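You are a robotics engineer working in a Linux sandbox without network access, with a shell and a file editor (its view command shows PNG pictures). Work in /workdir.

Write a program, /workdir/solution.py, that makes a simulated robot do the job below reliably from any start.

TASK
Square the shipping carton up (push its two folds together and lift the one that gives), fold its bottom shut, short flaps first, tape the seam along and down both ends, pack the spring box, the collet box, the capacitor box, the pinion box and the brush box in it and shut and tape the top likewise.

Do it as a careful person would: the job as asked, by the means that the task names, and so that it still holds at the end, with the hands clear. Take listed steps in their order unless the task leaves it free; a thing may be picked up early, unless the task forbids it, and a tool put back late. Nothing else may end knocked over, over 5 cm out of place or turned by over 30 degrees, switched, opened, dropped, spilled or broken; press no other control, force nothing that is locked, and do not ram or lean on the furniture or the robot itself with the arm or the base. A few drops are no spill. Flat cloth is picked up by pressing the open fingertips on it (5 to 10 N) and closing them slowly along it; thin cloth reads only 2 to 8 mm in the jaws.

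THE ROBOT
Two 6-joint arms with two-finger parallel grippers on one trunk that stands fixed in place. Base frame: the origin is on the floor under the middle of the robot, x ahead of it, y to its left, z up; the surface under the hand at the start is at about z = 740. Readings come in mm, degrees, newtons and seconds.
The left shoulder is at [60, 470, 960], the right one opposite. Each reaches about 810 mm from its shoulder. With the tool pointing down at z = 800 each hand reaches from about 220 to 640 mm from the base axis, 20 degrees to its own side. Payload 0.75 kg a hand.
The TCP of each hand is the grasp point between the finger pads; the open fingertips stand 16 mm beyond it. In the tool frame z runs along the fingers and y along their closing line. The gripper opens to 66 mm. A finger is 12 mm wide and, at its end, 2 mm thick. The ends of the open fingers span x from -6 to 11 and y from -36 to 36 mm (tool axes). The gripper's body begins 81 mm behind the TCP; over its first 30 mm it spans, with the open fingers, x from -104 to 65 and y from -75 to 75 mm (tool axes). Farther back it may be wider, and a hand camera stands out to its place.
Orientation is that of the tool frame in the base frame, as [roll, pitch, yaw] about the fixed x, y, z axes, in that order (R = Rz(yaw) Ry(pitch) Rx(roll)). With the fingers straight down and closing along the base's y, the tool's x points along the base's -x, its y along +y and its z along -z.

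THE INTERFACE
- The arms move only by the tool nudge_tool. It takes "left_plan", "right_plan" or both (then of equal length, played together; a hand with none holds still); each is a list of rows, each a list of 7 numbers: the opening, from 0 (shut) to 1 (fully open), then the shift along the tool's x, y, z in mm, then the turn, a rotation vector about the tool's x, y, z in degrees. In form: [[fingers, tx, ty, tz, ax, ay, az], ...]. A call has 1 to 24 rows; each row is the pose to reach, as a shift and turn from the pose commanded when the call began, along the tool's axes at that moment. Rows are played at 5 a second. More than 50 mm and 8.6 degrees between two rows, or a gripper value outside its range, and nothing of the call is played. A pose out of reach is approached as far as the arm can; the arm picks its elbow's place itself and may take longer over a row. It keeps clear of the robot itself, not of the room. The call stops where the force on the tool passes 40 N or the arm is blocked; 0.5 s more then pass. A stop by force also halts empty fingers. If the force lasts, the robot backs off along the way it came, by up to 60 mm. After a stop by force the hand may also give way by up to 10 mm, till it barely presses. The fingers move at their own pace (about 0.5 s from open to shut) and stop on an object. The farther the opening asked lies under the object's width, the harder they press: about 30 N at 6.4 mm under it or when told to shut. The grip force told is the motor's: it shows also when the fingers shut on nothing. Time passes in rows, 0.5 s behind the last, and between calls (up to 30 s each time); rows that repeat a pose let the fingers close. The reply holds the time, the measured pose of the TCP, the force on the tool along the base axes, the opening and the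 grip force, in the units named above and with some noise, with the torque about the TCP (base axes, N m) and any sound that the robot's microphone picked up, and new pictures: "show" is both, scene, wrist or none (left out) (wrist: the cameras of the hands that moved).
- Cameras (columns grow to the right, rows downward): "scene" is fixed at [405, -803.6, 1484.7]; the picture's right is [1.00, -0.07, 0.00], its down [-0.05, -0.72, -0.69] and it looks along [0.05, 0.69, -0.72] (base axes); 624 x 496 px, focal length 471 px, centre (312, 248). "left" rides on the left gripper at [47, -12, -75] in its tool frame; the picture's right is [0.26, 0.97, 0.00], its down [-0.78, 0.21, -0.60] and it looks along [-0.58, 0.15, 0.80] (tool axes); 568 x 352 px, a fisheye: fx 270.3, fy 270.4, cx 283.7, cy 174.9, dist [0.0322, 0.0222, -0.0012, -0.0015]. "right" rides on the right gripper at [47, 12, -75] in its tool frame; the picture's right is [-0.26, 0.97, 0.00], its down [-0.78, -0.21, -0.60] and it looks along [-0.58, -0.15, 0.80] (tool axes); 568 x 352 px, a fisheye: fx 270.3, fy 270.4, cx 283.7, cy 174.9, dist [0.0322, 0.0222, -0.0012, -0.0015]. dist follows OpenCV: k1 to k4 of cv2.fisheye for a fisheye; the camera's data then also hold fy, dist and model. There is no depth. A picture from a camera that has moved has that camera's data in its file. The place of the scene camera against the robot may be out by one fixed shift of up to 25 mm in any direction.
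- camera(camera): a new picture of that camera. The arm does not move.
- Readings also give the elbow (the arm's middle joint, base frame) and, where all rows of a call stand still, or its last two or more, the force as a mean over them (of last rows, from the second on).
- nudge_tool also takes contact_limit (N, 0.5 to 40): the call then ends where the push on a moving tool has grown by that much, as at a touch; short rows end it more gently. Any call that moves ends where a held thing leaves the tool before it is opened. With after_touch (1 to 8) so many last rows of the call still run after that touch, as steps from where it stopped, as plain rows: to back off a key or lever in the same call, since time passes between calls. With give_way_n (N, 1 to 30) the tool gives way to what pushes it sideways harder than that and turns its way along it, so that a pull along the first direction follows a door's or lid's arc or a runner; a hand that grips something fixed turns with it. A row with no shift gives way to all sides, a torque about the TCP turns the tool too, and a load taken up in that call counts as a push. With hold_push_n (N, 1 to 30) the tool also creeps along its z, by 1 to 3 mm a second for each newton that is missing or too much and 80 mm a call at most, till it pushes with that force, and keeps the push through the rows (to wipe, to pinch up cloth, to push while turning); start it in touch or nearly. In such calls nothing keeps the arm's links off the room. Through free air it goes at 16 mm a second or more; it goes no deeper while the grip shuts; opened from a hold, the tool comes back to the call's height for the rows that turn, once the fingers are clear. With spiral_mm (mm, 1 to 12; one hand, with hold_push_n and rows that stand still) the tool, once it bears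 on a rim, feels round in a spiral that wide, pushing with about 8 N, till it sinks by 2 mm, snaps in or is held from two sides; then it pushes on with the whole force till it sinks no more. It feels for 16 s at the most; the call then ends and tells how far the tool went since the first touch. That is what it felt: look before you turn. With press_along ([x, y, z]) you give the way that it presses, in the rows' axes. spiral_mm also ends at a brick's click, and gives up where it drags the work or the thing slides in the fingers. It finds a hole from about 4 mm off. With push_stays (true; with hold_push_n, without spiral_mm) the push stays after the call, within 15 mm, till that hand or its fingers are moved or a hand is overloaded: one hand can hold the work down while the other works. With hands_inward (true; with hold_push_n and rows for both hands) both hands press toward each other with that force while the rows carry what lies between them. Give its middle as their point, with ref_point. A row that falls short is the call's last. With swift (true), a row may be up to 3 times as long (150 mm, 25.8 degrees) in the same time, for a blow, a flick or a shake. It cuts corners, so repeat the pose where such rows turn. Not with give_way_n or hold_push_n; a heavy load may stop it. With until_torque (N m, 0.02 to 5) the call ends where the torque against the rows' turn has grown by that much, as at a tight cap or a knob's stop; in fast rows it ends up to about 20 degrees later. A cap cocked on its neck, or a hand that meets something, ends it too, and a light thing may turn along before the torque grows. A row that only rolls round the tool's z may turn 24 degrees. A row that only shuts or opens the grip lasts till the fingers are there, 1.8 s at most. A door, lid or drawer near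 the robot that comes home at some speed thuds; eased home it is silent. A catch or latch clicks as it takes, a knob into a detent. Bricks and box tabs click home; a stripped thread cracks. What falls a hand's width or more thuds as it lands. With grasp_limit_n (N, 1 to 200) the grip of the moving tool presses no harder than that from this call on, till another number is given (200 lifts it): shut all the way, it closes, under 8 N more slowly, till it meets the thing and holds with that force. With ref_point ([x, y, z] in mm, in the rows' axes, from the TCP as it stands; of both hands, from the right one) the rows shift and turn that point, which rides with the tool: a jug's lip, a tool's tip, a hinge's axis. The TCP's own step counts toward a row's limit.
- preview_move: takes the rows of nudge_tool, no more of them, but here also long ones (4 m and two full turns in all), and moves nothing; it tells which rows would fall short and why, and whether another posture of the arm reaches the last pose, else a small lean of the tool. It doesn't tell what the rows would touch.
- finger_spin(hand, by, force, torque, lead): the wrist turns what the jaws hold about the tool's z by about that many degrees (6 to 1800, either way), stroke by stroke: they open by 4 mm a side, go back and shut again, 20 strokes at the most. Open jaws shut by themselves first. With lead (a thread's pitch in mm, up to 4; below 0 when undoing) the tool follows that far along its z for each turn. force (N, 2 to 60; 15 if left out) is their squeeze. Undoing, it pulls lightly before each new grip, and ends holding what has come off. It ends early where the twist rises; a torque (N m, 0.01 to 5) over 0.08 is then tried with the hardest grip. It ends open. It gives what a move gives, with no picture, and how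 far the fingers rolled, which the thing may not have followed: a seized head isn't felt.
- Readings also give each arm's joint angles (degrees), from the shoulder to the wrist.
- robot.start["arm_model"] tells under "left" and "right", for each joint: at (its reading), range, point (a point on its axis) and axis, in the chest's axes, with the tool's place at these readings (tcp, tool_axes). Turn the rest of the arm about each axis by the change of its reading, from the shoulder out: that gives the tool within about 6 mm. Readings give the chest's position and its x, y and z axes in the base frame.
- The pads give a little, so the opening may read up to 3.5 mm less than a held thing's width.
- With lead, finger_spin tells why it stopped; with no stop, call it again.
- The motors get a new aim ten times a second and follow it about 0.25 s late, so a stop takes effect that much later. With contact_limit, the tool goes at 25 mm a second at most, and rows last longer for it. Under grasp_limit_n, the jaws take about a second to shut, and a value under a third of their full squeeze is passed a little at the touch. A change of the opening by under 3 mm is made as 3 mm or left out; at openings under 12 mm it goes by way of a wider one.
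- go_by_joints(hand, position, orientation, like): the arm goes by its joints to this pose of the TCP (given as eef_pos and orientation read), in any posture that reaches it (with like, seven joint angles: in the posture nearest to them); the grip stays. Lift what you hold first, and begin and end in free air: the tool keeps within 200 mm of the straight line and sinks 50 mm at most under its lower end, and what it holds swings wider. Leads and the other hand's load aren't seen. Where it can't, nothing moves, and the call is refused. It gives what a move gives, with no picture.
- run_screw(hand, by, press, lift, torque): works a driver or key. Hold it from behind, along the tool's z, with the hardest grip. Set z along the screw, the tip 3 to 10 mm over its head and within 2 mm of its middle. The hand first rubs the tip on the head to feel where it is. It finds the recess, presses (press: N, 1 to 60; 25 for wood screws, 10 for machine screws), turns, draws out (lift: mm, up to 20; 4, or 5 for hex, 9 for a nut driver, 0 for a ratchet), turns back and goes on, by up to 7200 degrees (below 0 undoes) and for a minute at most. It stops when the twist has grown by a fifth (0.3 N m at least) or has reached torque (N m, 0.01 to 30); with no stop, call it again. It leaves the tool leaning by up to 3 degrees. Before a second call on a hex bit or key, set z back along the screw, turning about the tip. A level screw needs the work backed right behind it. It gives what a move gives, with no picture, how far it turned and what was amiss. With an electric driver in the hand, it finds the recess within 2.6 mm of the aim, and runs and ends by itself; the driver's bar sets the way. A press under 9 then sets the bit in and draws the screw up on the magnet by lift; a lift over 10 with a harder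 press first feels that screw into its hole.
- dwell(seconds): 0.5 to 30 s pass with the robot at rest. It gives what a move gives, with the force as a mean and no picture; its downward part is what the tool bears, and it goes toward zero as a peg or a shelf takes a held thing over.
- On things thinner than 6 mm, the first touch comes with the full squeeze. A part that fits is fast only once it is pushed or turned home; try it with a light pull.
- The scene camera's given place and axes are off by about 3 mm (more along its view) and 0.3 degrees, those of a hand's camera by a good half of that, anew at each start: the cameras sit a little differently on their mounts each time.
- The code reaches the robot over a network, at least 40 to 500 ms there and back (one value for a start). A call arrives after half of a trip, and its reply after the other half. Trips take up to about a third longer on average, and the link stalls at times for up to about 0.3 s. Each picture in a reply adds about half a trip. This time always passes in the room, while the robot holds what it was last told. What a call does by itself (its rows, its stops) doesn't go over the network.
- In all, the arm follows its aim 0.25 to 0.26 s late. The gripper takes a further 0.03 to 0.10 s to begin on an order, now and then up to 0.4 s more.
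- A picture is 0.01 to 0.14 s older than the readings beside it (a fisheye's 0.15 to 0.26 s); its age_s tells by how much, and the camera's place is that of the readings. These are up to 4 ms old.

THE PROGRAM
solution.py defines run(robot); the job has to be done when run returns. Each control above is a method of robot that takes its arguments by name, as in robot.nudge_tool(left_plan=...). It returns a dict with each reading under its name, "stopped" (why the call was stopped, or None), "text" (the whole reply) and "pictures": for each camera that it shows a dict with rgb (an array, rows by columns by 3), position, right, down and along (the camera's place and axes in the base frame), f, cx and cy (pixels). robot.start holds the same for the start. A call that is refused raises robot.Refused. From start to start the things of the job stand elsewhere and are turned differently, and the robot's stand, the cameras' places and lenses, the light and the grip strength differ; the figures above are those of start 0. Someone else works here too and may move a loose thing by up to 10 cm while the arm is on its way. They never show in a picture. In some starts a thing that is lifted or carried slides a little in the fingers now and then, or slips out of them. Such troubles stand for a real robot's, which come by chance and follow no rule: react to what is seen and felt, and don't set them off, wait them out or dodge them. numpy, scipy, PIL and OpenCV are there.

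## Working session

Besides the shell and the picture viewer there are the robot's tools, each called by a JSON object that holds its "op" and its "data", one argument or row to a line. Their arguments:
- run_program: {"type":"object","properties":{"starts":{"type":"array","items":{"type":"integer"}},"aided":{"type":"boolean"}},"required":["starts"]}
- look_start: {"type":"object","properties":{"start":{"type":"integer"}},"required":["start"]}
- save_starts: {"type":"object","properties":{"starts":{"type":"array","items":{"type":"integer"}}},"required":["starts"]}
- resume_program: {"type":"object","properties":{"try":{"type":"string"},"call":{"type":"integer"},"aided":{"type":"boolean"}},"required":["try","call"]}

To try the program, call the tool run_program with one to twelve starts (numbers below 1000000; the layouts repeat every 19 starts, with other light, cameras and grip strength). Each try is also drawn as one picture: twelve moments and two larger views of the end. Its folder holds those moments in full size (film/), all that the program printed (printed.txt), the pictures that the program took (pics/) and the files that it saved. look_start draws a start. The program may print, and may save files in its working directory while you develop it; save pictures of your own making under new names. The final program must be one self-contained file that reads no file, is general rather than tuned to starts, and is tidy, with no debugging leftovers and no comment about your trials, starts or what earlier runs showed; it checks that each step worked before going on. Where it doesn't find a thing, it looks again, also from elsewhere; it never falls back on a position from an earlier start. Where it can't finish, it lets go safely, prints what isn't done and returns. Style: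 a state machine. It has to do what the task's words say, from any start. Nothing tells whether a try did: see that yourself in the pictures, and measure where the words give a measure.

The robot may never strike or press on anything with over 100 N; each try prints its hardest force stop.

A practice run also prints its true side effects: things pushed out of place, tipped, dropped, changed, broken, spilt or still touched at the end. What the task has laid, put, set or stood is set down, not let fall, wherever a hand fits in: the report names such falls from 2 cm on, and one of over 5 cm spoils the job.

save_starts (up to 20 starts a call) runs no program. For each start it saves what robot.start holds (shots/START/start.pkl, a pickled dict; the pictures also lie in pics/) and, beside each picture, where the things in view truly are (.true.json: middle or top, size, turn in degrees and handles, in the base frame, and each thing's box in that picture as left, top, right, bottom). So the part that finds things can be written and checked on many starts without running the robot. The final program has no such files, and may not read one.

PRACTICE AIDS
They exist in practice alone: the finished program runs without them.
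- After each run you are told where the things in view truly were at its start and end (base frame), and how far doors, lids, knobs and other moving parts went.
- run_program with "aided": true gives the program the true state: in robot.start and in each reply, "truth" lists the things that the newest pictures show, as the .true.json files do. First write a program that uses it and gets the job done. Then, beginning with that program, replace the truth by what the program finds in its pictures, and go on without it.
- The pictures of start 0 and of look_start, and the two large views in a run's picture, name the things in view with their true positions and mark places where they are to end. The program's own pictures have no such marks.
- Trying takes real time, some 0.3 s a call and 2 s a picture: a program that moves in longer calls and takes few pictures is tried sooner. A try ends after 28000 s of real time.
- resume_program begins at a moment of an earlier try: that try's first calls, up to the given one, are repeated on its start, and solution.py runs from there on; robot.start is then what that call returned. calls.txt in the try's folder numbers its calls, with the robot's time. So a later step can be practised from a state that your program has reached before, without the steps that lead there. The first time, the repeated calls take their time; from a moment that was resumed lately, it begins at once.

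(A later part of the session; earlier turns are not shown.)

```bash
cd /workdir; sed -n 451,900p src/40_job.py
```

```text
        folds = {arm: carton.corner(side, side) for arm, side in self.sides.items()}
        folds[left][2] = TABLE + (openings[left] + 4) * sin(30)
        starts = {arm: nail(arm, folds[arm] + 12 * side * along) for arm, side in self.sides.items()}
        for arm, start in starts.items():
            rig.begin(arm, {0: [start + 70 * Z, start]}, openings[arm] / 66)
        self.confirm(left, right)
        self.expect(*[carton.sheared(shear).settled() for shear in (62, 45, 30, 16)])
        rig.move({arm: start + 20 * Z for arm, start in starts.items()})
        rig.settle(rig.arms)
        rig.move(squeeze(starts, 0, 8), step=8)
        self.note(("down", round(span())))
        level, shut = right.pose.p[2] - starts[right].p[2], span() - 24
        touches = {arm: arm.pose - 12 * side * along for arm, side in self.sides.items()}
        for force in (6, 9):
            rig.move(squeeze(touches, force, 4), step=6)
            touches = {arm: arm.pose for arm in rig.arms}
            self.note(("touch", round(span() - shut)))
        hinge = touches[left].p + (Carton.LENGTH + 3) * along
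        hinge += front * (front @ (touches[right].p - hinge)) + (TABLE + Carton.BOARD + level - hinge[2]) * Z

        def cage(angle, force, lean=30, opening=24, weight=0):
            fold = hinge + Carton.WIDTH * (along * cos(angle) + Z * sin(angle))
            place = fold + (Carton.BOARD - opening / 2 * sin(lean)) * Z - 0.3 * opening * along
            return Goal(leaning(place, along, lean, front), opening / 66, -force * along - weight * Z)

        def stop(force):
            return Goal(touches[left], push=0.8 * force * along - 6 * Z)

        if span() < shut - 30:
            raise Setback("the fingertips do not bear on both folds")
        hardest, low = 19 + 2 * again, max(raised, 11)
        rig.move({left: [stop(12), stop(hardest)], right: [cage(low, force, 30, openings[right]) for force in (12, hardest)]}, step=6)
        self.note(("pushed", round(span() - shut)))
        rig.move({left: [stop(14), stop(9), stop(5)], right: [cage(20, 14, 30, 16), cage(30, 9, 30, 20), cage(45, 4, 35)]}, step=8)
        self.note(("45", round(span() - shut)))
        if span() > shut - 44:
            rig.move({left: stop(6), right: [cage(20, 6), cage(5, 4)]}, step=10)
            raise Setback("the folds do not give")
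        rig.move({left: stop(3), right: [cage(angle, 3, lean, weight=2) for angle, lean in ((62, 40), (78, 45), (95, 45))]}, step=10)
        self.note("95")
        rig.wait(10)
        free = cage(74, 0, 45).pose + 5 * Z
        rig.move({left: stop(1), right: [cage(85, 0, 45), free, free + 85 * along]}, step=10)
        self.note("let go")
        rig.move({left: [touches[left] - 15 * along + 5 * Z, touches[left] - 25 * along + 90 * Z], right: free + 90 * along + 50 * Z}, step=20)
        self.done()

    def place(self):
        """Brings the carton to the work place, standing."""
        if self.carton.lying or min(self.carton.bends[1:4:2]) < 35:
            self.carry(self.at_work(self.WORK_YAW - 10 * (self.carton.shear < 60)))
        else:
            self.shove(self.at_work())

    def carry(self, target):
        """Moves the carton by a flap to where the target stands; by a flap that leans, or with a load, it stays on the table."""
        rig, arm, carton, lying = self.rig, self.right, self.carton, self.carton.lying
        flaps = [Carton.LEFT] if lying else [Carton.RIGHT, Carton.LEFT] + [Carton.FAR, Carton.NEAR] * carton.has_bottom
        ways = {}
        for flap, dip, lean, along, facing in itertools.product([flap for flap in flaps if carton.bends[flap] < 35], (25, 35, 45) if lying else (0,),
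                                                                (0, -20, 20, -40), (-55,) if lying else (0, -45, 45), (1, -1)):
            hold = pinch(carton.flap(flap), along, 35, lean, facing).turned(carton.flap(flap).R[:, 0], -dip) - 0.3 * dip * Z
            goal = pinch(target.flap(flap), along, 35, lean, facing)
            height = goal.p[2] + (65 if lying else 20 * (abs(carton.bends[flap]) < 25 and not self.packed))
            ways[flap, dip, lean, along, facing] = [hold.back(80), hold, hold + (height - hold.p[2]) * Z,
                                                    goal + (height - goal.p[2]) * Z, goal, goal.back(75)]
        self.park(self.left)
        choice = rig.begin(arm, ways, 1.0)
        self.confirm(arm)
        self.expect(target)
        self.note(choice)
        _, hold, raised, above, goal, after = ways[choice]
        rig.move({arm: hold}, step=15)
        self.note("around")
        rig.move({arm: Goal(hold + 2.2 * choice[1] * Z, 0.0)}, step=18)
        rig.jaws({arm: 0.0}, 2)
        self.note("pinched")
        self.feel_flap(arm)
        rig.move({arm: [raised, above, goal.toward(above, 0.2)]}, step=18, sweep=5)
        self.note("carried")
        rig.move({arm: Goal(goal, push=-3 * Z)}, step=5)
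        rig.jaws({arm: 0.5})
        rig.move({arm: after}, step=20)
        self.done()

    def square_up(self):
        """Shears the standing carton by its long flaps far past square, so that it springs back to square."""
        rig, carton = self.rig, self.carton
        flaps = {self.left: Carton.RIGHT, self.right: Carton.LEFT}
        leans = {self.left: (38, 44, 50), self.right: (15, 8, 0)}
        along = Carton.LENGTH / 2 - np.clip(32 / np.tan(np.radians(min(carton.shear, 80))), 52, 78)
        square = self.at_work().bent(range(4), 0.0)._replace(shear=88.0)
        lifted = square.moved(square.pose + 15 * Z)

        def hand(arm, stage, lean, facing):
            return pinch(stage.flap(flaps[arm]), along, 45, lean, facing)

        def goals(stages, force=0.0):
            apart = [unit(hand(self.right, stage, 0, 1).p - hand(self.left, stage, 0, 1).p) for stage in stages]
            return {arm: [Goal(hand(arm, stage, *choice), push=-force * self.sides[arm] * way) for stage, way in zip(stages, apart)]
                    for arm, choice in choices.items()}

        stages = [carton, carton.moved(carton.pose + 12 * Z)] + [lifted.sheared(shear) for shear in (60, 90, 115, 139)]
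        choices = {arm: rig.begin(arm, {c: [hand(arm, carton, *c) + 70 * Z] + [hand(arm, stage, *c) for stage in stages]
                                        for c in itertools.product(leans[arm], (1, -1))}, 0.55) for arm in flaps}
        self.note(list(choices.values()))
        self.confirm(*flaps)
        self.expect(square)
        rig.move(goals(stages[:1]), step=15)
        rig.settle(rig.arms)
        rig.jaws({arm: 0.0 for arm in flaps}, 5)
        self.note("pinched")
        self.feel_flap(*flaps)
        rig.move(goals(stages[1:4], 2), step=10)
        self.note("90")
        rig.move(goals(stages[4:], 5), step=10)
        self.note("138")
        rig.wait(14)
        self.note("held")
        rig.move(goals([lifted.sheared(112), lifted, square]), step=12)
        self.note("down")
        rig.jaws({arm: 0.5 for arm in flaps})
        rig.move({arm: arm.target.back(35) + 50 * Z for arm in flaps}, step=15)
        self.done()

    def crease_short(self):
        """Bends a short flap inward by pinching it and rolling the hand about its crease."""
        rig, arm, carton = self.rig, self.right, self.carton
        flap = Carton.NEAR if carton.bends[Carton.NEAR] < 18 else Carton.FAR

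        def hand(bend, along, lean, facing):
            return pinch(carton.flap(flap, bend), along, 40, lean, facing)

        start = carton.bends[flap]
        choices = itertools.product((0, -12, 12, -24, 24), (0, -8, 8, -16, 16), (1, -1))
        self.park(self.left)
        choice = rig.begin(arm, {c: [hand(start, *c).back(80), hand(start, *c), hand(55, *c)] for c in choices}, 0.7,
                           avoid=[carton.blocks()[4 + long] for long in (Carton.LEFT, Carton.RIGHT)])
        self.note(choice)
        self.confirm(arm)
        self.expect(carton.bent([flap], 30.0))
        rig.move({arm: hand(start, *choice)}, step=20)
        rig.jaws({arm: 0.0}, 5)
        self.feel_flap(arm)
        rig.move({arm: [Goal(hand(bend, *choice), push=-10 * Z) for bend in np.linspace(start, 55, 5)]}, sweep=4)
        self.note("rolled")
        rig.wait(8)
        rig.move({arm: [hand(55, *choice), hand(31, *choice)]}, sweep=4)
        rig.jaws({arm: 0.35}, 3)
        rig.move({arm: [hand(31, *choice).back(60), hand(31, *choice).back(60) + 50 * Z]}, step=20)
        self.done()

    def fold_short(self):
        """Pushes both short flaps deep into the carton, so that they spring back to level; any higher, they jam the long ones."""
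        rig, carton = self.rig, self.carton
        flaps = {self.left: Carton.NEAR, self.right: Carton.FAR}
        leans = {50: 42, 80: 45, 95: 48, 110: 48, 125: 42, 137: 33, 146: 24}

        def finger(arm, bend, radius, force):
            """The hand leans so far that its body stays beyond the ends of the long flaps."""
            flap, lean = carton.flap(flaps[arm], bend), np.interp(bend, list(leans), list(leans.values()))
            return Goal(leaning(flap.at([0, 8, radius]), carton.wall(flaps[arm]).R[:, 1], lean), 0.0, -force * flap.R[:, 1])

        for arm in flaps:
            rig.begin(arm, {0: [finger(arm, -5, 110, 0).pose, finger(arm, 146, 52, 0).pose]}, 0.0)
        self.confirm(*flaps)
        self.expect(carton.bent(flaps.values(), 87.0))
        rig.move({arm: finger(arm, 10, 56, 0) for arm in flaps})
        rig.settle(rig.arms, 3)
        rig.move({arm: [finger(arm, bend, 52, bend / 14) for bend in leans] for arm in flaps}, step=8, sweep=4)
        self.note("deep")
        rig.wait(17)
        rig.move({arm: [finger(arm, *step) for step in ((128, 52, 3), (100, 50, 0), (60, 52, 0), (0, 130, 0))] for arm in flaps}, step=14)
        self.done()

    def long_finger(self, arm, bend, radius, force, slant, face=1):
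        """A shut hand that pushes at the outer (face 1) or inner (-1) face of the long flap on its side."""
        carton, side = self.carton, -self.sides[arm]
        flap = carton.flap(Carton.LEFT if side > 0 else Carton.RIGHT, bend)
        along, across, _ = carton.pose.R.T
        lengthwise, outward = slant
        tool = -unit(Z + along * np.tan(np.radians(lengthwise)) + side * across * np.tan(np.radians(outward)))
        place, normal = flap.at([0, 4 * face, radius]), face * flap.R[:, 1]
        if face > 0 > bend:
            place, normal = flap.at([0, 4, Carton.FLAP]) - (Carton.FLAP - radius) * Z, side * across
        return Goal(Pose(place - 25 * along, axes(tool, -side * along)), 0.0, -force * normal)

    SLANTS = {("left", 1): [(-42, 38), (-48, 40), (-53, 42)], ("right", 1): [(15, 32), (25, 35), (35, 35)],
              ("left", -1): [(-38, 0), (-45, 0), (-52, 0)], ("right", -1): [(30, 5), (20, 5)]}

    def push_long(self, face, final):
        """Pushes both long flaps to a bend, from which they spring back. A flap that is shut already is held down first."""
        rig, carton = self.rig, self.carton
        starts = {self.left: carton.bends[Carton.LEFT], self.right: carton.bends[Carton.RIGHT]}
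        holding = [arm for arm in starts if starts[arm] > 40 and face > 0]

        def beside(arm, slant):
            touch = self.long_finger(arm, starts[arm], 58, 1, slant, face)
            return touch.pose - 20 * touch.push

        def pushing(arm, bend):
            if arm in holding:
                return self.long_finger(arm, 90, 62, 16, slants[arm])
            gone = max(face * (bend - starts[arm]), 0)
            return self.long_finger(arm, starts[arm] + face * gone, 62, np.interp(gone, [0, 20, 70, 90], [2, 5, 6, 9]), slants[arm], face)

        slants = {arm: rig.begin(arm, {slant: [beside(arm, slant) + 75 * Z, beside(arm, slant), self.long_finger(arm, final, 58, 0, slant, face).pose]
                                       for slant in self.SLANTS[arm.name, face]}, 0.0, enough=10) for arm in starts}
        self.note(list(slants.values()))
        self.confirm(*starts)
        self.expect(carton.bent([Carton.LEFT, Carton.RIGHT], 0.59 * final))
        rig.move({arm: beside(arm, slants[arm]) for arm in starts})
        rig.settle(rig.arms, 3)
        for arm in holding:
            rig.move({arm: [self.long_finger(arm, 70, 60, 4, slants[arm]), pushing(arm, 90)]}, step=8)
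        bends = np.arange(final, face * min(face * start for start in starts.values()), -14 * face)[::-1]
        rig.insist([{arm: pushing(arm, bend) for arm in starts} for bend in bends], 6)
        rig.wait(12)
        rig.move({arm: [self.long_finger(arm, face * bend, radius, 0, slants[arm], face) for bend, radius in ((62, 55), (33, 58), (10, 125))]
                  for arm in starts}, step=12)
        self.done()

    def splay(self):
        """Spreads the long flaps so that a hand fits in."""
        self.push_long(-1, -95.0)

    def fold_long(self):
        """Pushes the long flaps down; they spring back to a gable."""
        self.push_long(1, 90.0)

    def shove(self, target):
        """Slides the shut carton over the table, caged at two opposite corners between open fingers."""
        rig, carton = self.rig, self.carton

        def hand(arm, stage, choice, away=0.0):
            side, (lean, facing) = self.sides[arm], choice
            outward = side * stage.pose.R @ heading(-45)
            place = stage.corner(side, -side) + (away - 23) * outward + 12 * Z
            return Goal(leaning(place, outward, lean, facing * Z), 1.0, -2.5 * outward * (away == 0))

        stages = [(carton, 22), (carton, 0), (target, 0), (target, 25)]
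        choices = list(itertools.product((40, 32, 25, 48), (-1, 1)))
        chosen = {arm: rig.begin(arm, {c: [hand(arm, carton, c, 22).pose + 70 * Z] + [hand(arm, s, c, away).pose for s, away in stages]
                                       for c in choices}, 1.0, self.clutter(), enough=15) for arm in rig.arms}
        self.note(list(chosen.values()))
        self.confirm(*rig.arms)
        self.expect(target)
        for stage, away in stages:
            rig.move({arm: hand(arm, stage, chosen[arm], away) for arm in rig.arms}, step=8, sweep=3)
            self.note(away)
        rig.move({arm: arm.target + 80 * Z for arm in rig.arms})
        self.done()

    def swing(self):
        """Turns the carton so that both hands reach its ends."""
        self.shove(self.at_turning())

    def turn_over(self):
        """Squeezes the carton's ends between both hands and lays it on its side, the open flaps toward the robot."""
        rig, carton, pivot = self.rig, self.carton, np.array([0, -25.0, 2])
        lying = carton.pose @ Pose(np.zeros(3), turn(X, -90))
        lying = lying + (TABLE + Carton.WIDTH / 2 + Carton.BOARD - lying.p[2]) * Z + 20 * carton.pose.R[:, 1]
        start, end = carton.pose.at(pivot), lying.at(pivot)
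        stages = [(start, 0), (start + 45 * Z, 0), (start + 45 * Z, 45), (end + 30 * Z, 90), (end + 2 * Z, 90)]

        def hand(arm, stage, choice, away=0.0):
            """Fingertips grip a wall only while they stand nearly square to it."""
            (place, roll), (dip, swing, facing) = stage, choice
            outward = self.sides[arm] * carton.pose.R[:, 0]
            pose = leaning(place + (Carton.LENGTH / 2 + Carton.BOARD + 1 + away) * outward, turn(Z, -swing) @ outward, 90 - dip)
            return pose.rolled(facing + self.sides[arm] * roll)

        def way(arm, choice):
            touch = hand(arm, stages[0], choice, 22)
            return [touch + 100 * Z, touch] + [hand(arm, stage, choice) for stage in stages]

        def goals(stages, force, away=0.0):
            return {arm: [Goal(hand(arm, stage, chosen[arm], away), push=-force * side * carton.pose.R[:, 0]) for stage in stages]
                    for arm, side in self.sides.items()}

        choices = [(*slant, facing) for slant in ((8, 0), (8, 8), (13, 0), (13, 8)) for facing in range(-180, 180, 45)]
        chosen = {arm: rig.begin(arm, {c: way(arm, c) for c in choices}, 0.0, self.clutter(), enough=15) for arm in rig.arms}
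        self.note(list(chosen.values()))
        self.confirm(*rig.arms)
        self.expect(Carton(lying @ Pose(np.zeros(3), turn(X, 180)), 180 - carton.shear, (0.0,) * 4 + (90.0,) * 4))
        rig.move(goals(stages[:1], 0, 22))
        rig.settle(rig.arms)
        rig.move(goals(stages[:1], 0), step=6)
        rig.move(goals(stages[:1], 11), step=6)
        self.note("squeezed")
        for stage in stages[1:]:
            rig.move(goals([stage], 11), step=10, sweep=5)
            self.note(stage[1:])
        rig.move(goals(stages[-1:], 0, 25), step=6)
        rig.move({arm: arm.target + 120 * Z for arm in rig.arms})
        self.done()

    # ---- the tape

    def hold_gun(self, hold):
        """Notes how the hand lies in the gun's frame, or that it has let go."""
        arm, self.gun_hold = self.right, hold
        if hold is None:
            arm.load, arm.contact, arm.cargo = None, np.zeros(3), np.zeros((0, 4))
        else:
            arm.load, arm.contact = (Gun.WEIGHT, hold.local([20, 0, 0])), hold.local(Gun.ROLLER)
            arm.cargo = np.column_stack([hold.local(Gun.BALLS[:, :3]), Gun.BALLS[:, 3]])

    def take_gun(self):
        """Takes the tape gun by its handle; it tips in the jaws till the handle rests against the hand."""
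        rig, arm, known = self.rig, self.right, self.gun
        hand = known.pose @ Gun.grip(72)
        rig.begin(arm, {0: [hand.back(100), hand, hand + 190 * Z]}, 1.0)
        gun, share = self.eyes.refine(self.eyes.views("right", "scene"), "gun", known, self.clutter(but="gun"), (20, 14, 10, 7, 5, 3))
        self.gun = None
        if share < self.eyes.FAINT - 0.1 * self.tries["lost", "gun"] or astray(gun, known, 20, 10):
            self.tries["lost", "gun"] += 1
            self.gun_home = self.gun_home if astray(known, self.gun_home, 35, 20) else None
            raise Setback("the tape gun is not where it was")
        hand = gun.pose @ Gun.grip(72)
        rig.move({arm: hand.back(50)})
        rig.settle([arm])
        rig.move({arm: hand}, step=12)
        rig.settle([arm])
        rig.jaws({arm: 0.0}, 5)
        self.note("gripped")
        if not 16 < arm.opening < 28:
            raise Setback("the fingers have missed the tape gun's handle")
        self.hold_gun(Gun.grip(34))
        rig.move({arm: hand + 190 * Z}, step=10)

    def roller(self, place, lean, push=NO_PUSH):
        """The goal that brings the gun's roller to a place in the lid's frame."""
        lid = self.carton.lid
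        attitude = lid.R @ axes(-Y, X * sin(lean) - Z * cos(lean))
        gun = Pose(lid.at(place + self.seam_shift) - attitude @ Gun.ROLLER, attitude)
        return Goal(gun @ self.gun_hold, 0.0, lid.R @ push)

    def land(self, place, normal, lean, force):
        """Sets the roller on a face with a force, and notes where the face is felt."""
        rig, arm = self.rig, self.right
        rig.move({arm: self.roller(place + 20 * normal, lean)}, step=12)
        rig.settle([arm])
        rig.move({arm: self.roller(place + 3 * normal, lean)}, step=5)
        for _ in range(4):
            rig.move({arm: self.roller(place, lean, -force * normal)}, step=5)
            short = (arm.pose.at(arm.contact) - arm.target.at(arm.contact)) @ self.carton.lid.R @ normal
            self.seam_shift += short * normal
            if abs(short) < 2.5:
                return

    def stroke(self, start, end, normal, lean, overrun=0):
        """Rolls tape on between two places on a face; where the tape is not heard to run, it tries beside that."""
        rig, arm = self.rig, self.right
        places = np.linspace(start, end, int(norm(np.subtract(end, start)) / 40) + 2) + Gun.ROLLER_RADIUS * normal
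        onward, done, middle = unit(places[1] - places[0]), 0, self.seam_shift[1]
        self.seam_shift = middle * Y
        for aside, force in ((0, 7), (0, 9), (14, 8), (-14, 8)):
            self.seam_shift[1], done = middle + aside, max(done - 1, 0)
            self.land(places[done], normal, lean, force)
            self.note("pressed")
            for place in places[done + 1:]:
                rips = rig.rips
                rig.move({arm: self.roller(place, lean, onward - force * normal)}, step=5)
                self.note("rolled")
                if rig.rips == rips:
                    break
                done += 1
            else:
                place = place + overrun * onward
                rig.move({arm: self.roller(place, lean, onward - force * normal)}, step=5)
                self.note("overrun")
            rig.move({arm: self.roller(place + 20 * normal, lean)}, step=8)
            if done == len(places) - 1:
                return
        raise Setback("the tape does not take")

    def tape(self):
        """Rolls one strip up the far end, along the seam and down the near end, while the left hand holds the flaps."""
        rig, left, right, lid = self.rig, self.left, self.right, self.carton.lid
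        end, self.seam_shift = Carton.LENGTH / 2 + Carton.BOARD, np.zeros(3)
        way = [self.roller(*goal) for goal in (([end + 40, 0, 75], 8), ([end + 30, 0, -55], 8), ([0, 0, 12], 12),
                                               ([-end, 0, 12], 12), ([-end - 30, 0, -55], 55))]
        rig.begin(right, {0: [goal.pose for goal in way]})
        self.peer(left, (400, 100, 1080), right.pose.at(right.contact / 2))
        views = self.eyes.views("scene", "left")
        hold, share = self.eyes.held_gun(views, self.gun_hold, self.carton.blocks())
        if share >= self.eyes.FAINT:
            self.hold_gun(hold)
        press = leaning(lid.at([-65, 0, 0]), lid.R @ heading(150), 45)
        rig.begin(left, {0: [press + 95 * Z, press]}, 1.0)
        self.confirm(left)
        self.expect(self.carton.bent(range(4), 90.0))
        self.fresh_tape = True
        rig.move({left: [press + 55 * Z, Goal(press + 35 * Z, push=-7 * Z), Goal(press, push=-20 * Z)]}, step=8)
        self.note("held")
        if abs(left.pose.p[2] - press.p[2] - 5) > 15:
            raise Setback("the flaps do not lie flat under the hand")
        self.stroke([end, 0, -46], [end, 0, -18], X, 8, overrun=24)
        rig.move({right: self.roller([end + 25, 0, 32], 10)}, step=12)
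        self.stroke([end - 10, 0, 0], [5, 0, 0], Z, 12)
        aside = leaning(lid.at([-10, 58, 0]), lid.R @ heading(135), 45)
        rig.move({left: [Goal(press + 25 * Z), Goal(aside + 25 * Z, 0.0), Goal(aside, push=-16 * Z)]}, step=12)
        self.note("aside")
        self.stroke([20, 0, 0], [18 - end, 0, 0], Z, 12, overrun=20)
        rig.move({right: self.roller([-end - 38, 0, 32], 55)}, step=12, sweep=4)
        self.stroke([-end, 0, -8], [-end, 0, -34], -X, 55, overrun=8)
        self.land(np.array([-end - Gun.ROLLER_RADIUS, 0, -20]), -X, 55, 7)
        rig.move({right: self.roller([-end - Gun.ROLLER_RADIUS, 0, 15], 55, 7 * X)}, step=5)
        self.note("corner")
        rig.move({right: [self.roller([-end - 50, 0, 25], 50), self.roller([-end - 90, 0, 60], 30)]}, step=12)
        self.note("cut")
        rig.move({left: aside + 100 * Z})
        self.done()
        self.park(left)

    def put_gun(self):
        """Lays the tape gun down where it was found."""
        rig, arm = self.rig, self.right
        down = self.gun_home.pose @ Gun.grip(72)
        rig.begin(arm, {0: [down + 190 * Z, down]})
        rig.move({arm: down + 3 * Z}, step=8)
        self.note("down")
        self.hold_gun(None)
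        self.gun = self.gun_home
        rig.move({arm: down}, step=5)
        rig.jaws({arm: 0.8})
        rig.move({arm: down.back(110)}, step=15)
        gun, share = self.eyes.locate(self.eyes.views("right", "scene"), "gun", self.gun_home, self.clutter(but="gun"), 56)
        self.gun = gun if share >= self.eyes.FAINT else None

    def check_tape(self):
        """Looks whether the tape runs all along the seam and down both ends."""
        lid = self.carton.lid
        self.peer(self.left, lid.at([-300, 90, 200]), lid.at([-80, 0, 0]))
        self.peer(self.right, lid.at([270, -130, 220]), lid.at([80, 0, 0]))
        whole = self.eyes.tape_is_whole(self.eyes.views("scene", "left", "right"), self.carton)
        self.fresh_tape = False
        if not whole:
            raise Setback("the tape is not whole")
        self.carton, self.taped = self.carton.bent(range(4), 90.0), self.taped + 1
        self.tries.clear()

    def note(self, what):
        pass


def run(robot):
    Job(robot).run()
```

```bash
cd /workdir; cat dev/build.py dev/ed.py; cat dev/v.py; cat dev/harness.py; cat dev/part.py; cat dev/exp.py | head -60
```

```text
"""build.py [final] | build.py dev [key=value ...]   keys: resume=RUN:STATE[#n] stop=STATE truth=0/1"""
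import sys,glob,pickle,os
src=''.join(open(f).read() for f in sorted(glob.glob('/workdir/src/*.py')))
a=sys.argv[1:]
if a and a[0]=='dev':
    cfg=dict(x.split('=',1) for x in a[1:])
    if 'resume' in cfg:
        run,name=cfg['resume'].split(':'); run=glob.glob(f'/workdir/runs/{run}*')[0]
        fs=sorted(glob.glob(f'{run}/ck_*_{name}.pkl')) or sorted(glob.glob(f'{run}/ck_{name}_*.pkl'))
        cfg['resume']=fs[int(cfg.get('nth',0))]; print('try',run[9:],'call',int(os.path.basename(cfg['resume']).split('_')[1]))
    src+='\n\nCFG = '+repr(cfg)+'\n'+open('/workdir/dev/harness.py').read()
    if cfg.get('at','').startswith('exp'): src+='\n'+open('/workdir/dev/exp.py').read()
open('/workdir/solution.py','w').write(src)
compile(src,'solution.py','exec')
"""helpers for scripted edits"""
class F:
    def __init__(s,name):
        import glob; s.p=glob.glob(f'/workdir/src/{name}*.py')[0] if name[0].isdigit() else name; s.t=open(s.p).read()
    def sub(s,*pairs):
        for a,b in zip(pairs[::2],pairs[1::2]):
            assert s.t.count(a)==1,(a,s.t.count(a))
            s.t=s.t.replace(a,b)
        open(s.p,'w').write(s.t); return s
    def method(s,name,new):
        import re
        m=re.search(r'^( *)def '+name+r'\(',s.t,re.M); ind=len(m.group(1))
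        e=re.search(r'\n\n+(?= {0,%d}\S)'%ind,s.t[m.start():])
        end=m.start()+e.start()+1 if e else len(s.t)
        s.t=s.t[:m.start()]+new.lstrip('\n')+s.t[end:]
        open(s.p,'w').write(s.t); return s
"""offline vision helpers"""
import sys,glob,pickle,json,time
exec(compile(''.join(open(f).read() for f in sorted(glob.glob('/workdir/src/*.py'))),'src','exec'))
np.set_printoptions(suppress=True, precision=1, linewidth=200)
def truth(s):
    T={}
    for c in('scene','left','right'):
        for t in json.load(open(f'/workdir/shots/{s}/pics/000_{c}.true.json'))['things']: T[t['name']]=t
    return T
def overlay(view,rgb,things,s=2,covers=()):
    im=cv2.resize(np.ascontiguousarray(rgb[:,:,::-1]),None,fx=s,fy=s,interpolation=cv2.INTER_CUBIC)
    m=cv2.resize(view.clear,None,fx=s,fy=s,interpolation=cv2.INTER_NEAREST)<0.5
    im[m]=im[m]*0.8+np.array([35,0,20])
    for kind,thing in things:
        e=edges_in(view,kind,thing.blocks(),covers)
        ok=contrasts(view,kind,e,2).max(1)>0.3
        for p,o,k in zip(e.pixel,e.outline,ok):
            cv2.circle(im,(((p+0.5)*s-0.5)*16).astype(int),18,((0,255,0) if o else (255,160,0)) if k else ((0,0,255) if o else (255,0,255)),-1,cv2.LINE_AA,4)
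    return im
I=upright(np.zeros(3),0)
def sheet(ims,cols,name='/tmp/m.png',scale=1.0):
    h,w=max(i.shape[0] for i in ims),max(i.shape[1] for i in ims)
    ims=[cv2.copyMakeBorder(i,0,h-i.shape[0],0,w-i.shape[1],cv2.BORDER_CONSTANT) for i in ims]
    while len(ims)%cols: ims.append(ims[0]*0)
    o=np.vstack([np.hstack(ims[i:i+cols]) for i in range(0,len(ims),cols)])
    cv2.imwrite(name,cv2.resize(o,None,fx=scale,fy=scale,interpolation=cv2.INTER_AREA))
class Plain(namedtuple('Plain','pose half')):
    def blocks(s): return [Block(s.pose,s.half)]
def flat_truth(T):
    t=T['shipping carton']; R=axes(-turn(Z,t['yaw'])@Y,heading(t['yaw']))
    return Carton(Pose(np.array(t['centre'])+R@[75,4.6,0],R),2.0,(0.0,)*8)
h=open('/workdir/dev/harness.py').read(); exec(h[h.index('def true_carton'):h.index('class Dev')])
def unplain(v):
    if isinstance(v,tuple) and v and isinstance(v[0],str): return globals()[v[0]](*[unplain(u) for u in v[1:]])
    if isinstance(v,dict): return {k:unplain(u) for k,u in v.items()}
    return [unplain(u) for u in v] if isinstance(v,list) else v
class Rec: pass
def load(f):
    r=Rec(); r.__dict__=pickle.load(open(f,'rb')); r.n=int(f[-8:-4]); r.name=f.split('/')[-2]+':%d'%r.n
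    for k in('carton','guesses','boxes','gun','gun_hold','scene'): setattr(r,k,unplain(getattr(r,k)))
    r.arms=[Arm(n,r.last) for n in('left','right')]
    for a,c in zip(r.arms,r.calib): a.calibrate(*c)
    r.E=Eyes.__new__(Eyes); r.E.arms={a.name:a for a in r.arms}; r.views=[]
    for n,p in r.pics.items():
        p['rgb']=cv2.imdecode(np.frombuffer(p['rgb'],np.uint8),1)[:,:,::-1]
        v=View(n,p,r.scene if n=='scene' else r.E.arms[n].correction,r.arms); v.table=r.table[n]; v.rgb=p['rgb']; r.views.append(v)
    r.covers=[b.blocks()[0] for b in r.boxes.values()]+(r.gun.bulk() if r.gun and r.gun_hold is None else [])
    def true(e=None):
        c=true_carton(r.truth,e or (r.guesses or [r.carton])[0]); return c.moved(c.pose+r.gauge)
    r.true=true
    return r
def recs(run,caller=None,state=None):
    for f in sorted(glob.glob(f'/workdir/runs/{run}*/rec_*.pkl')):
        d=pickle.load(open(f,'rb'))
        if (caller is None or d.get('caller') in caller.split(',')) and (state is None or d.get('state') in state.split(',')): yield load(f)
def rec(run,n): return load(glob.glob(f'/workdir/runs/{run}*/rec_{n:04d}.pkl')[0])
import pickle, sys, time
np.set_printoptions(suppress=True, precision=1, linewidth=200)
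import builtins
LOG = open('log.txt', 'w', buffering=1)
def print(*a, **k):
    builtins.print(*a, **k, file=LOG); s = ' '.join(map(str, a))
    if not s.startswith(('#', '   ', '==')): builtins.print(s[:140])
class Counted:
    def __init__(s, robot, n=0): s._r, s.n, s.start, s.Refused, s.last, s.heard = robot, n, robot.start, robot.Refused, robot.start, []
    def __getattr__(s, name):
        if name.startswith('__'): raise AttributeError(name)
        def f(**kw):
            s.n += 1
            rep = getattr(s._r, name)(**kw)
            if 'left_eef_pos' in rep: s.last = rep
            for l in rep['text'].split('\n'):
                if 'heard' in l: s.heard.append(l.replace('heard: ', ''))
                if 'out of reach' in l or 'would meet' in l: print('!!', s.n, l[:160])
            if rep.get('stopped'): print('!! STOP', s.n, rep['stopped'][:160])
            return rep
        return f
def true_carton(T, expected):
    g = lambda n: T.get('shipping carton' + n)
    def fit(shear):
        c = Carton(Pose(np.zeros(3), np.eye(3)), shear, (0.0,) * 8); A, B = [], []
        for i, n in enumerate([' right', ' back', ' left', ' front']):
            w = g(n + ' wall' if i < 3 else '')
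            if w: A.append(c.wall(i).p); B.append(w['centre'])
            for j, e in enumerate([' bottom flap', ' top flap']):
                if g(n + e):
                    f = c.flap(i + 4 * j); A += [f.p, f.at([60, 0, 0])]; B += [g(n + e)['pivot'], np.array(g(n + e)['pivot']) + 60 * np.array(g(n + e)['axis'])]
        A, B = np.array(A), np.array(B); R = Rotation.align_vectors(B - B.mean(0), A - A.mean(0))[0].as_matrix(); p = B.mean(0) - R @ A.mean(0)
        return np.abs(A @ R.T + p - B).mean(), R, p
    if sum('carton' in n and 'inside' not in n for n in T) < 2: raise KeyError
    lw = g(' left wall') or g(' right wall')
    shear = lw['now'] if lw else optimize.minimize_scalar(lambda a: fit(a)[0], bounds=(1, 140)).x
    err, R, p = fit(shear)
    if err > 2: print('TRUTH FIT', err)
    names = [' right', ' back', ' left', ' front']; ends = [' bottom flap', ' top flap']
    if R[2, 2] < -0.7 or R[2, 2] < 0.5 and expected and R[:, 2] @ expected.pose.R[:, 2] < -0.5:
        R = R @ turn(X, 180); shear = 180 - shear; names = [' right', ' front', ' left', ' back']; ends = ends[::-1]
    old = expected.bends if expected else (0.0,) * 8
    return Carton(Pose(p, R), shear, tuple(g(n + e)['now'] if g(n + e) else old[4 * j + i] for j, e in enumerate(ends) for i, n in enumerate(names)))
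def show(c):
    tilt = np.degrees(np.arccos(np.clip(abs(c.pose.R[2]).max(), 0, 1)))
    return f"C{c.pose.p.round().astype(int)} y{c.yaw:.0f} t{tilt:.0f} w{c.shear:.0f} b" + '/'.join(f'{b:.0f}' for b in c.bends[:4])
class Dev:
    T, gauge, depth, job, state, n0, t0 = {}, np.zeros(3), 0, None, '', 0, time.time()
def truth_of(rep): return {t['name']: t for t in rep.get('truth', [])}
def true_gun(T, guess):
    t = T['red tape gun']; c, h = np.array(t['centre']), np.array(t['handles'][0])
    return Pose(c + Dev.gauge, axes(h - c, guess.R[:, 1]) @ axes(np.array([-94., -17, 0]), Y).T)
def gauged(T, expected):
    c = true_carton(T, expected); return c.moved(c.pose + Dev.gauge)
def versus(kind, thing, share):
    T = Dev.T
    if thing is None: return f'{kind} none'
    try:
        if kind == 'carton':
            c = gauged(T, thing)
            return f"{share:.2f} d{(thing.pose.p - c.pose.p).round().astype(int)} y{wrap(thing.yaw - c.yaw, 180):.0f} w{thing.shear - c.shear:.0f} b" + '/'.join(f'{a - b:.0f}' for a, b in zip(thing.bends[:4], c.bends)) + '  ' + show(c)
        t = T['red tape gun' if kind == 'gun' else kind + ' box']
        return f"{kind[:3]} {share:.2f} d{(thing.pose.p - t['centre'] - Dev.gauge).round().astype(int)} y{wrap(azimuth(thing.pose.R[:, 0]) - t['yaw'], 360 if kind == 'gun' else 90):.0f}"
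    except Exception as e: return f'{kind[:3]} {share:.2f} at {thing.pose.p.round()} ?'
def logged(name, text):
    inner = getattr(Eyes, name)
    def f(s, *a, **k):
        Dev.depth += 1; t = time.process_time()
        try: r = inner(s, *a, **k)
        finally: Dev.depth -= 1
        if not Dev.depth: print(f'   {name}', text(s, a, r), f'{time.process_time() - t:.0f}s' * (time.process_time() - t > 3))
        return r
    setattr(Eyes, name, f)
def log_held(s, a, r):
    hand = s.rig.right.pose; out = f'{r[1]:.2f} hold{r[0].p.round()} s{azimuth([r[0].R[0, 2], -r[0].R[2, 2]]):.0f}'
    if 'red tape gun' in Dev.T:
        g = hand @ r[0].inverse(); out += f' roller error {g.R.T @ (g.at(Gun.ROLLER) - true_gun(Dev.T, g).at(Gun.ROLLER))}'
    return out
def log_calibrate(s, a, r):
    if 'shipping carton' in Dev.flat: Dev.gauge = r.pose.p - true_carton(Dev.flat, r).pose.p
    return f'gauge {Dev.gauge} ' + ' '.join(f'{x.offsets} {x.base}' for x in s.rig.arms)
logged('carton', lambda s, a, r: versus('carton', *r))
for _n in ('locate', 'find', 'refine'): logged(_n, lambda s, a, r: versus(a[1], *r))
logged('free_places', lambda s, a, r: f'{len(r)} {r.min(0)[:2]} {r.max(0)[:2]}')
logged('held_gun', log_held); logged('calibrate', log_calibrate); logged('tape_is_whole', lambda s, a, r: r)
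def plain(v):
    if isinstance(v, (Pose, Carton, Box, Gun)): return (type(v).__name__, *[plain(u) for u in v])
    if isinstance(v, dict): return {k: plain(u) for k, u in v.items()}
    return [plain(u) for u in v] if isinstance(v, list) else v
def views(s, *names):
    out, pics, T = [], {}, {}
    for name in names:
        rep = s.rig.call('camera', camera=name); pics[name] = picture = dict(rep['pictures'][name]); T.update(truth_of(rep))
        view = View(name, picture, s.arms[name].correction if name in s.arms else s.scene_correction, s.rig.arms)
        view.table = s.table[name]; out.append(view)
    Dev.T = T = {**truth_of(s.rig.robot.last), **T}; job = Dev.job
    if Dev.state == 'survey': Dev.flat = {**getattr(Dev, 'flat', {}), **T}
    if CFG.get('rec', '1') == '1':
        for p in pics.values(): p['rgb'] = cv2.imencode('.png', np.asarray(p['rgb'])[:, :, ::-1])[1].tobytes()
        pickle.dump(dict(state=Dev.state, caller=sys._getframe(1).f_code.co_name, pics=pics, truth=T, gauge=Dev.gauge, table=s.table, scene=plain(s.scene_correction),
                         last={k: v for k, v in s.rig.robot.last.items() if k not in ('pictures', 'truth', 'text')}, calib=[(a.offsets, a.base) for a in s.rig.arms],
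                         **{k: plain(getattr(job, k)) for k in ('carton', 'guesses', 'boxes', 'gun', 'gun_hold', 'taped')}), open(f'rec_{s.rig.robot.n:04d}.pkl', 'wb'))
    return out
Eyes.views = views
class Stop(BaseException): pass
def note(job, what):
    rig = job.rig
    if callable(what):
        Dev.state = name = what.__name__; job.tries[name] -= 1; save(job, name); job.tries[name] += 1
        if name != 'inspect': print(f"== #{rig.robot.n} t={rig.robot.last['clock']:.0f} r={time.time() - Dev.t0:.0f} {name}")
        if name == CFG.get('stop') and rig.robot.n > Dev.n0:
            Dev.stops = getattr(Dev, 'stops', 0) + 1
            if Dev.stops > int(CFG.get('after', 0)): raise Stop
        return
    out = f'#{rig.robot.n} {what} '
    out += ' '.join(f"{a.name[0]}{(a.pose.p - a.target.p).round().astype(int)}o{a.opening:.0f}" for a in rig.arms if np.abs(a.aim - job.PARKED).max() > 1 and a.name[0] in CFG.get('arms', 'lr'))
    T = truth_of(rig.robot.last)
    try: c = gauged(T, job.carton); out += ' ' + show(c) * (show(c) != getattr(Dev, 'shown', '')); Dev.shown = show(c)
    except Exception as e: c = None
    if job.gun_hold is not None and c and 'red tape gun' in T:
        g = c.lid.inverse() @ true_gun(T, job.right.pose @ job.gun_hold.inverse())
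        out += f" roller{g.at(Gun.ROLLER).round().astype(int)} lean{azimuth([-g.R[2, 0], g.R[0, 0]]):.0f}"
        h = (c.lid @ g).inverse() @ job.right.pose; out += f" hold{h.p.round().astype(int)} s{azimuth([h.R[0, 2], -h.R[2, 2]]):.0f}"
    if isinstance(what, tuple) and what[1:2] and str(what[1]) + ' box' in T and c and what[0] == 'down':
        t = T[what[1] + ' box']; out += f" box{c.pose.local(t['centre'] + Dev.gauge).round().astype(int)} y{wrap(t['yaw'] - c.yaw, 90):.0f} t{t.get('tilt')}"
    for name in CFG.get('snap', '').split(',') if CFG.get('snap') and Dev.state in CFG.get('snapin', Dev.state) else []:
        cv2.imwrite(f'snap_{rig.robot.n:04d}_{name}.png', np.asarray(rig.call('camera', camera=name)['pictures'][name]['rgb'])[:, :, ::-1])
    print(out, *[h[:40] for h in rig.robot.heard]); rig.robot.heard.clear()
Job.note = note
_play = Rig.play; PLAYS = open('plays.txt', 'w', buffering=1)
def play(s, tracks, **o):
    _play(s, tracks, **o)
    for a in tracks:
        sent = min(a.postures(a.sent + a.base), key=lambda q: np.abs(q - a.aim).sum()) + a.offsets
        PLAYS.write(repr((s.robot.n, Dev.state, a.name, bool(a.synced), a.load is not None, *[np.round(v, 3).tolist() for v in (a.aim, a.drift, a.trim, a.push, a.joints, sent)])) + '\n')
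Rig.play = play
Rig.note = lambda s, what: note(Dev.job, what)
def save(job, name):
    rig = job.rig; robot, obs = rig.robot, rig.obstacles; rig.robot = rig.obstacles = None
    pickle.dump((job, Dev.gauge), open(f'ck_{robot.n:04d}_{name}.pkl', 'wb')); rig.robot, rig.obstacles = robot, obs
class Loader(pickle.Unpickler):
    def find_class(s, m, n): return globals()[n] if n in globals() and not m.startswith(('numpy', 'scipy', 'builtins', 'collections')) else super().find_class(m, n)
def run(robot):
    import types
    m = sys.modules.get(Job.__module__)
    if m is None or getattr(m, 'Job', None) is not Job:
        m = sys.modules[Job.__module__] = types.ModuleType(Job.__module__); m.__dict__.update(globals())
    Dev.t0 = time.time()
    if 'resume' in CFG:
        Dev.n0 = int(CFG['resume'].split('/')[-1].split('_')[1])
        job, Dev.gauge = Loader(open(CFG['resume'], 'rb')).load(); job.rig.robot = Counted(robot, Dev.n0)
        job.rig.obstacles = lambda: job.clutter() + (job.carton.blocks() if job.carton else [])
        fresh = Job(types.SimpleNamespace(start={**robot.start, 'pictures': {'scene': {'position': [0, 0, 0]}}})); job.__dict__ = {**fresh.__dict__, **job.__dict__}; job.eyes.__dict__ = {**fresh.eyes.__dict__, **job.eyes.__dict__}
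        job.rig.__dict__ = {**fresh.rig.__dict__, **job.rig.__dict__}
        for a in job.rig.arms: a.__dict__ = {**Arm(a.name, robot.start).__dict__, **a.__dict__}
    else: job = Job(Counted(robot))
    Dev.job = job
    try: globals()[CFG['at']](job) if 'at' in CFG else job.run()
    except Stop: pass
    print('\n' * 0 + f'end r={time.time() - Dev.t0:.0f} cpu={time.process_time():.0f}')
"""part.py RUN state,state [width] : the log sections of these states"""
import sys,glob,re
for d in sorted(glob.glob(f'/workdir/runs/{sys.argv[1]}'+'*'*(sys.argv[1][-1]!='/'))):
    print('#####',d.split('/')[-1]); on=False
    for l in open(d+'/log.txt'):
        if l.startswith('=='): on=l.split()[-1] in sys.argv[2].split(',')
        if on:
            if len(sys.argv)>3 and sys.argv[3]=='c': l=re.sub(r'C\[[^\]]*\] y\S+ t\S+ w\S+ b\S+','',l)
            print(re.sub(r'  +',' ',l.rstrip())[:170])
import inspect as _i, textwrap
def variant(name, *pairs):
    src = open('solution.py').read(); a = src.index(f'    def {name}(self'); b = src.index('\n    def ', a + 10)
    t = textwrap.dedent(src[a:b])
    for x, y in zip(pairs[::2], pairs[1::2]):
        assert x in t, x
        t = t.replace(x, y)
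    exec(t, globals()); setattr(Job, name, globals()[name])
def exp(job):
    Dev.state = 'open_up'; job.tries['open_up'] = 1
    variant('open_up', '    hardest, low = 19', '''    for force in (8, 10, 12, 14, 16, 18, 20, 22, 24, 26):
        rig.move({left: stop(force), right: cage(11, force, 30, openings[right])}, step=6)
        self.note((force, round(span() - shut), *[(a.postures(a.sent + a.base)[0] + a.offsets - a.joints)[0].round(1) for a in rig.arms]))
    return
    hardest, low = 19''')
    try: job.open_up()
    except Setback as e: print(e)
```

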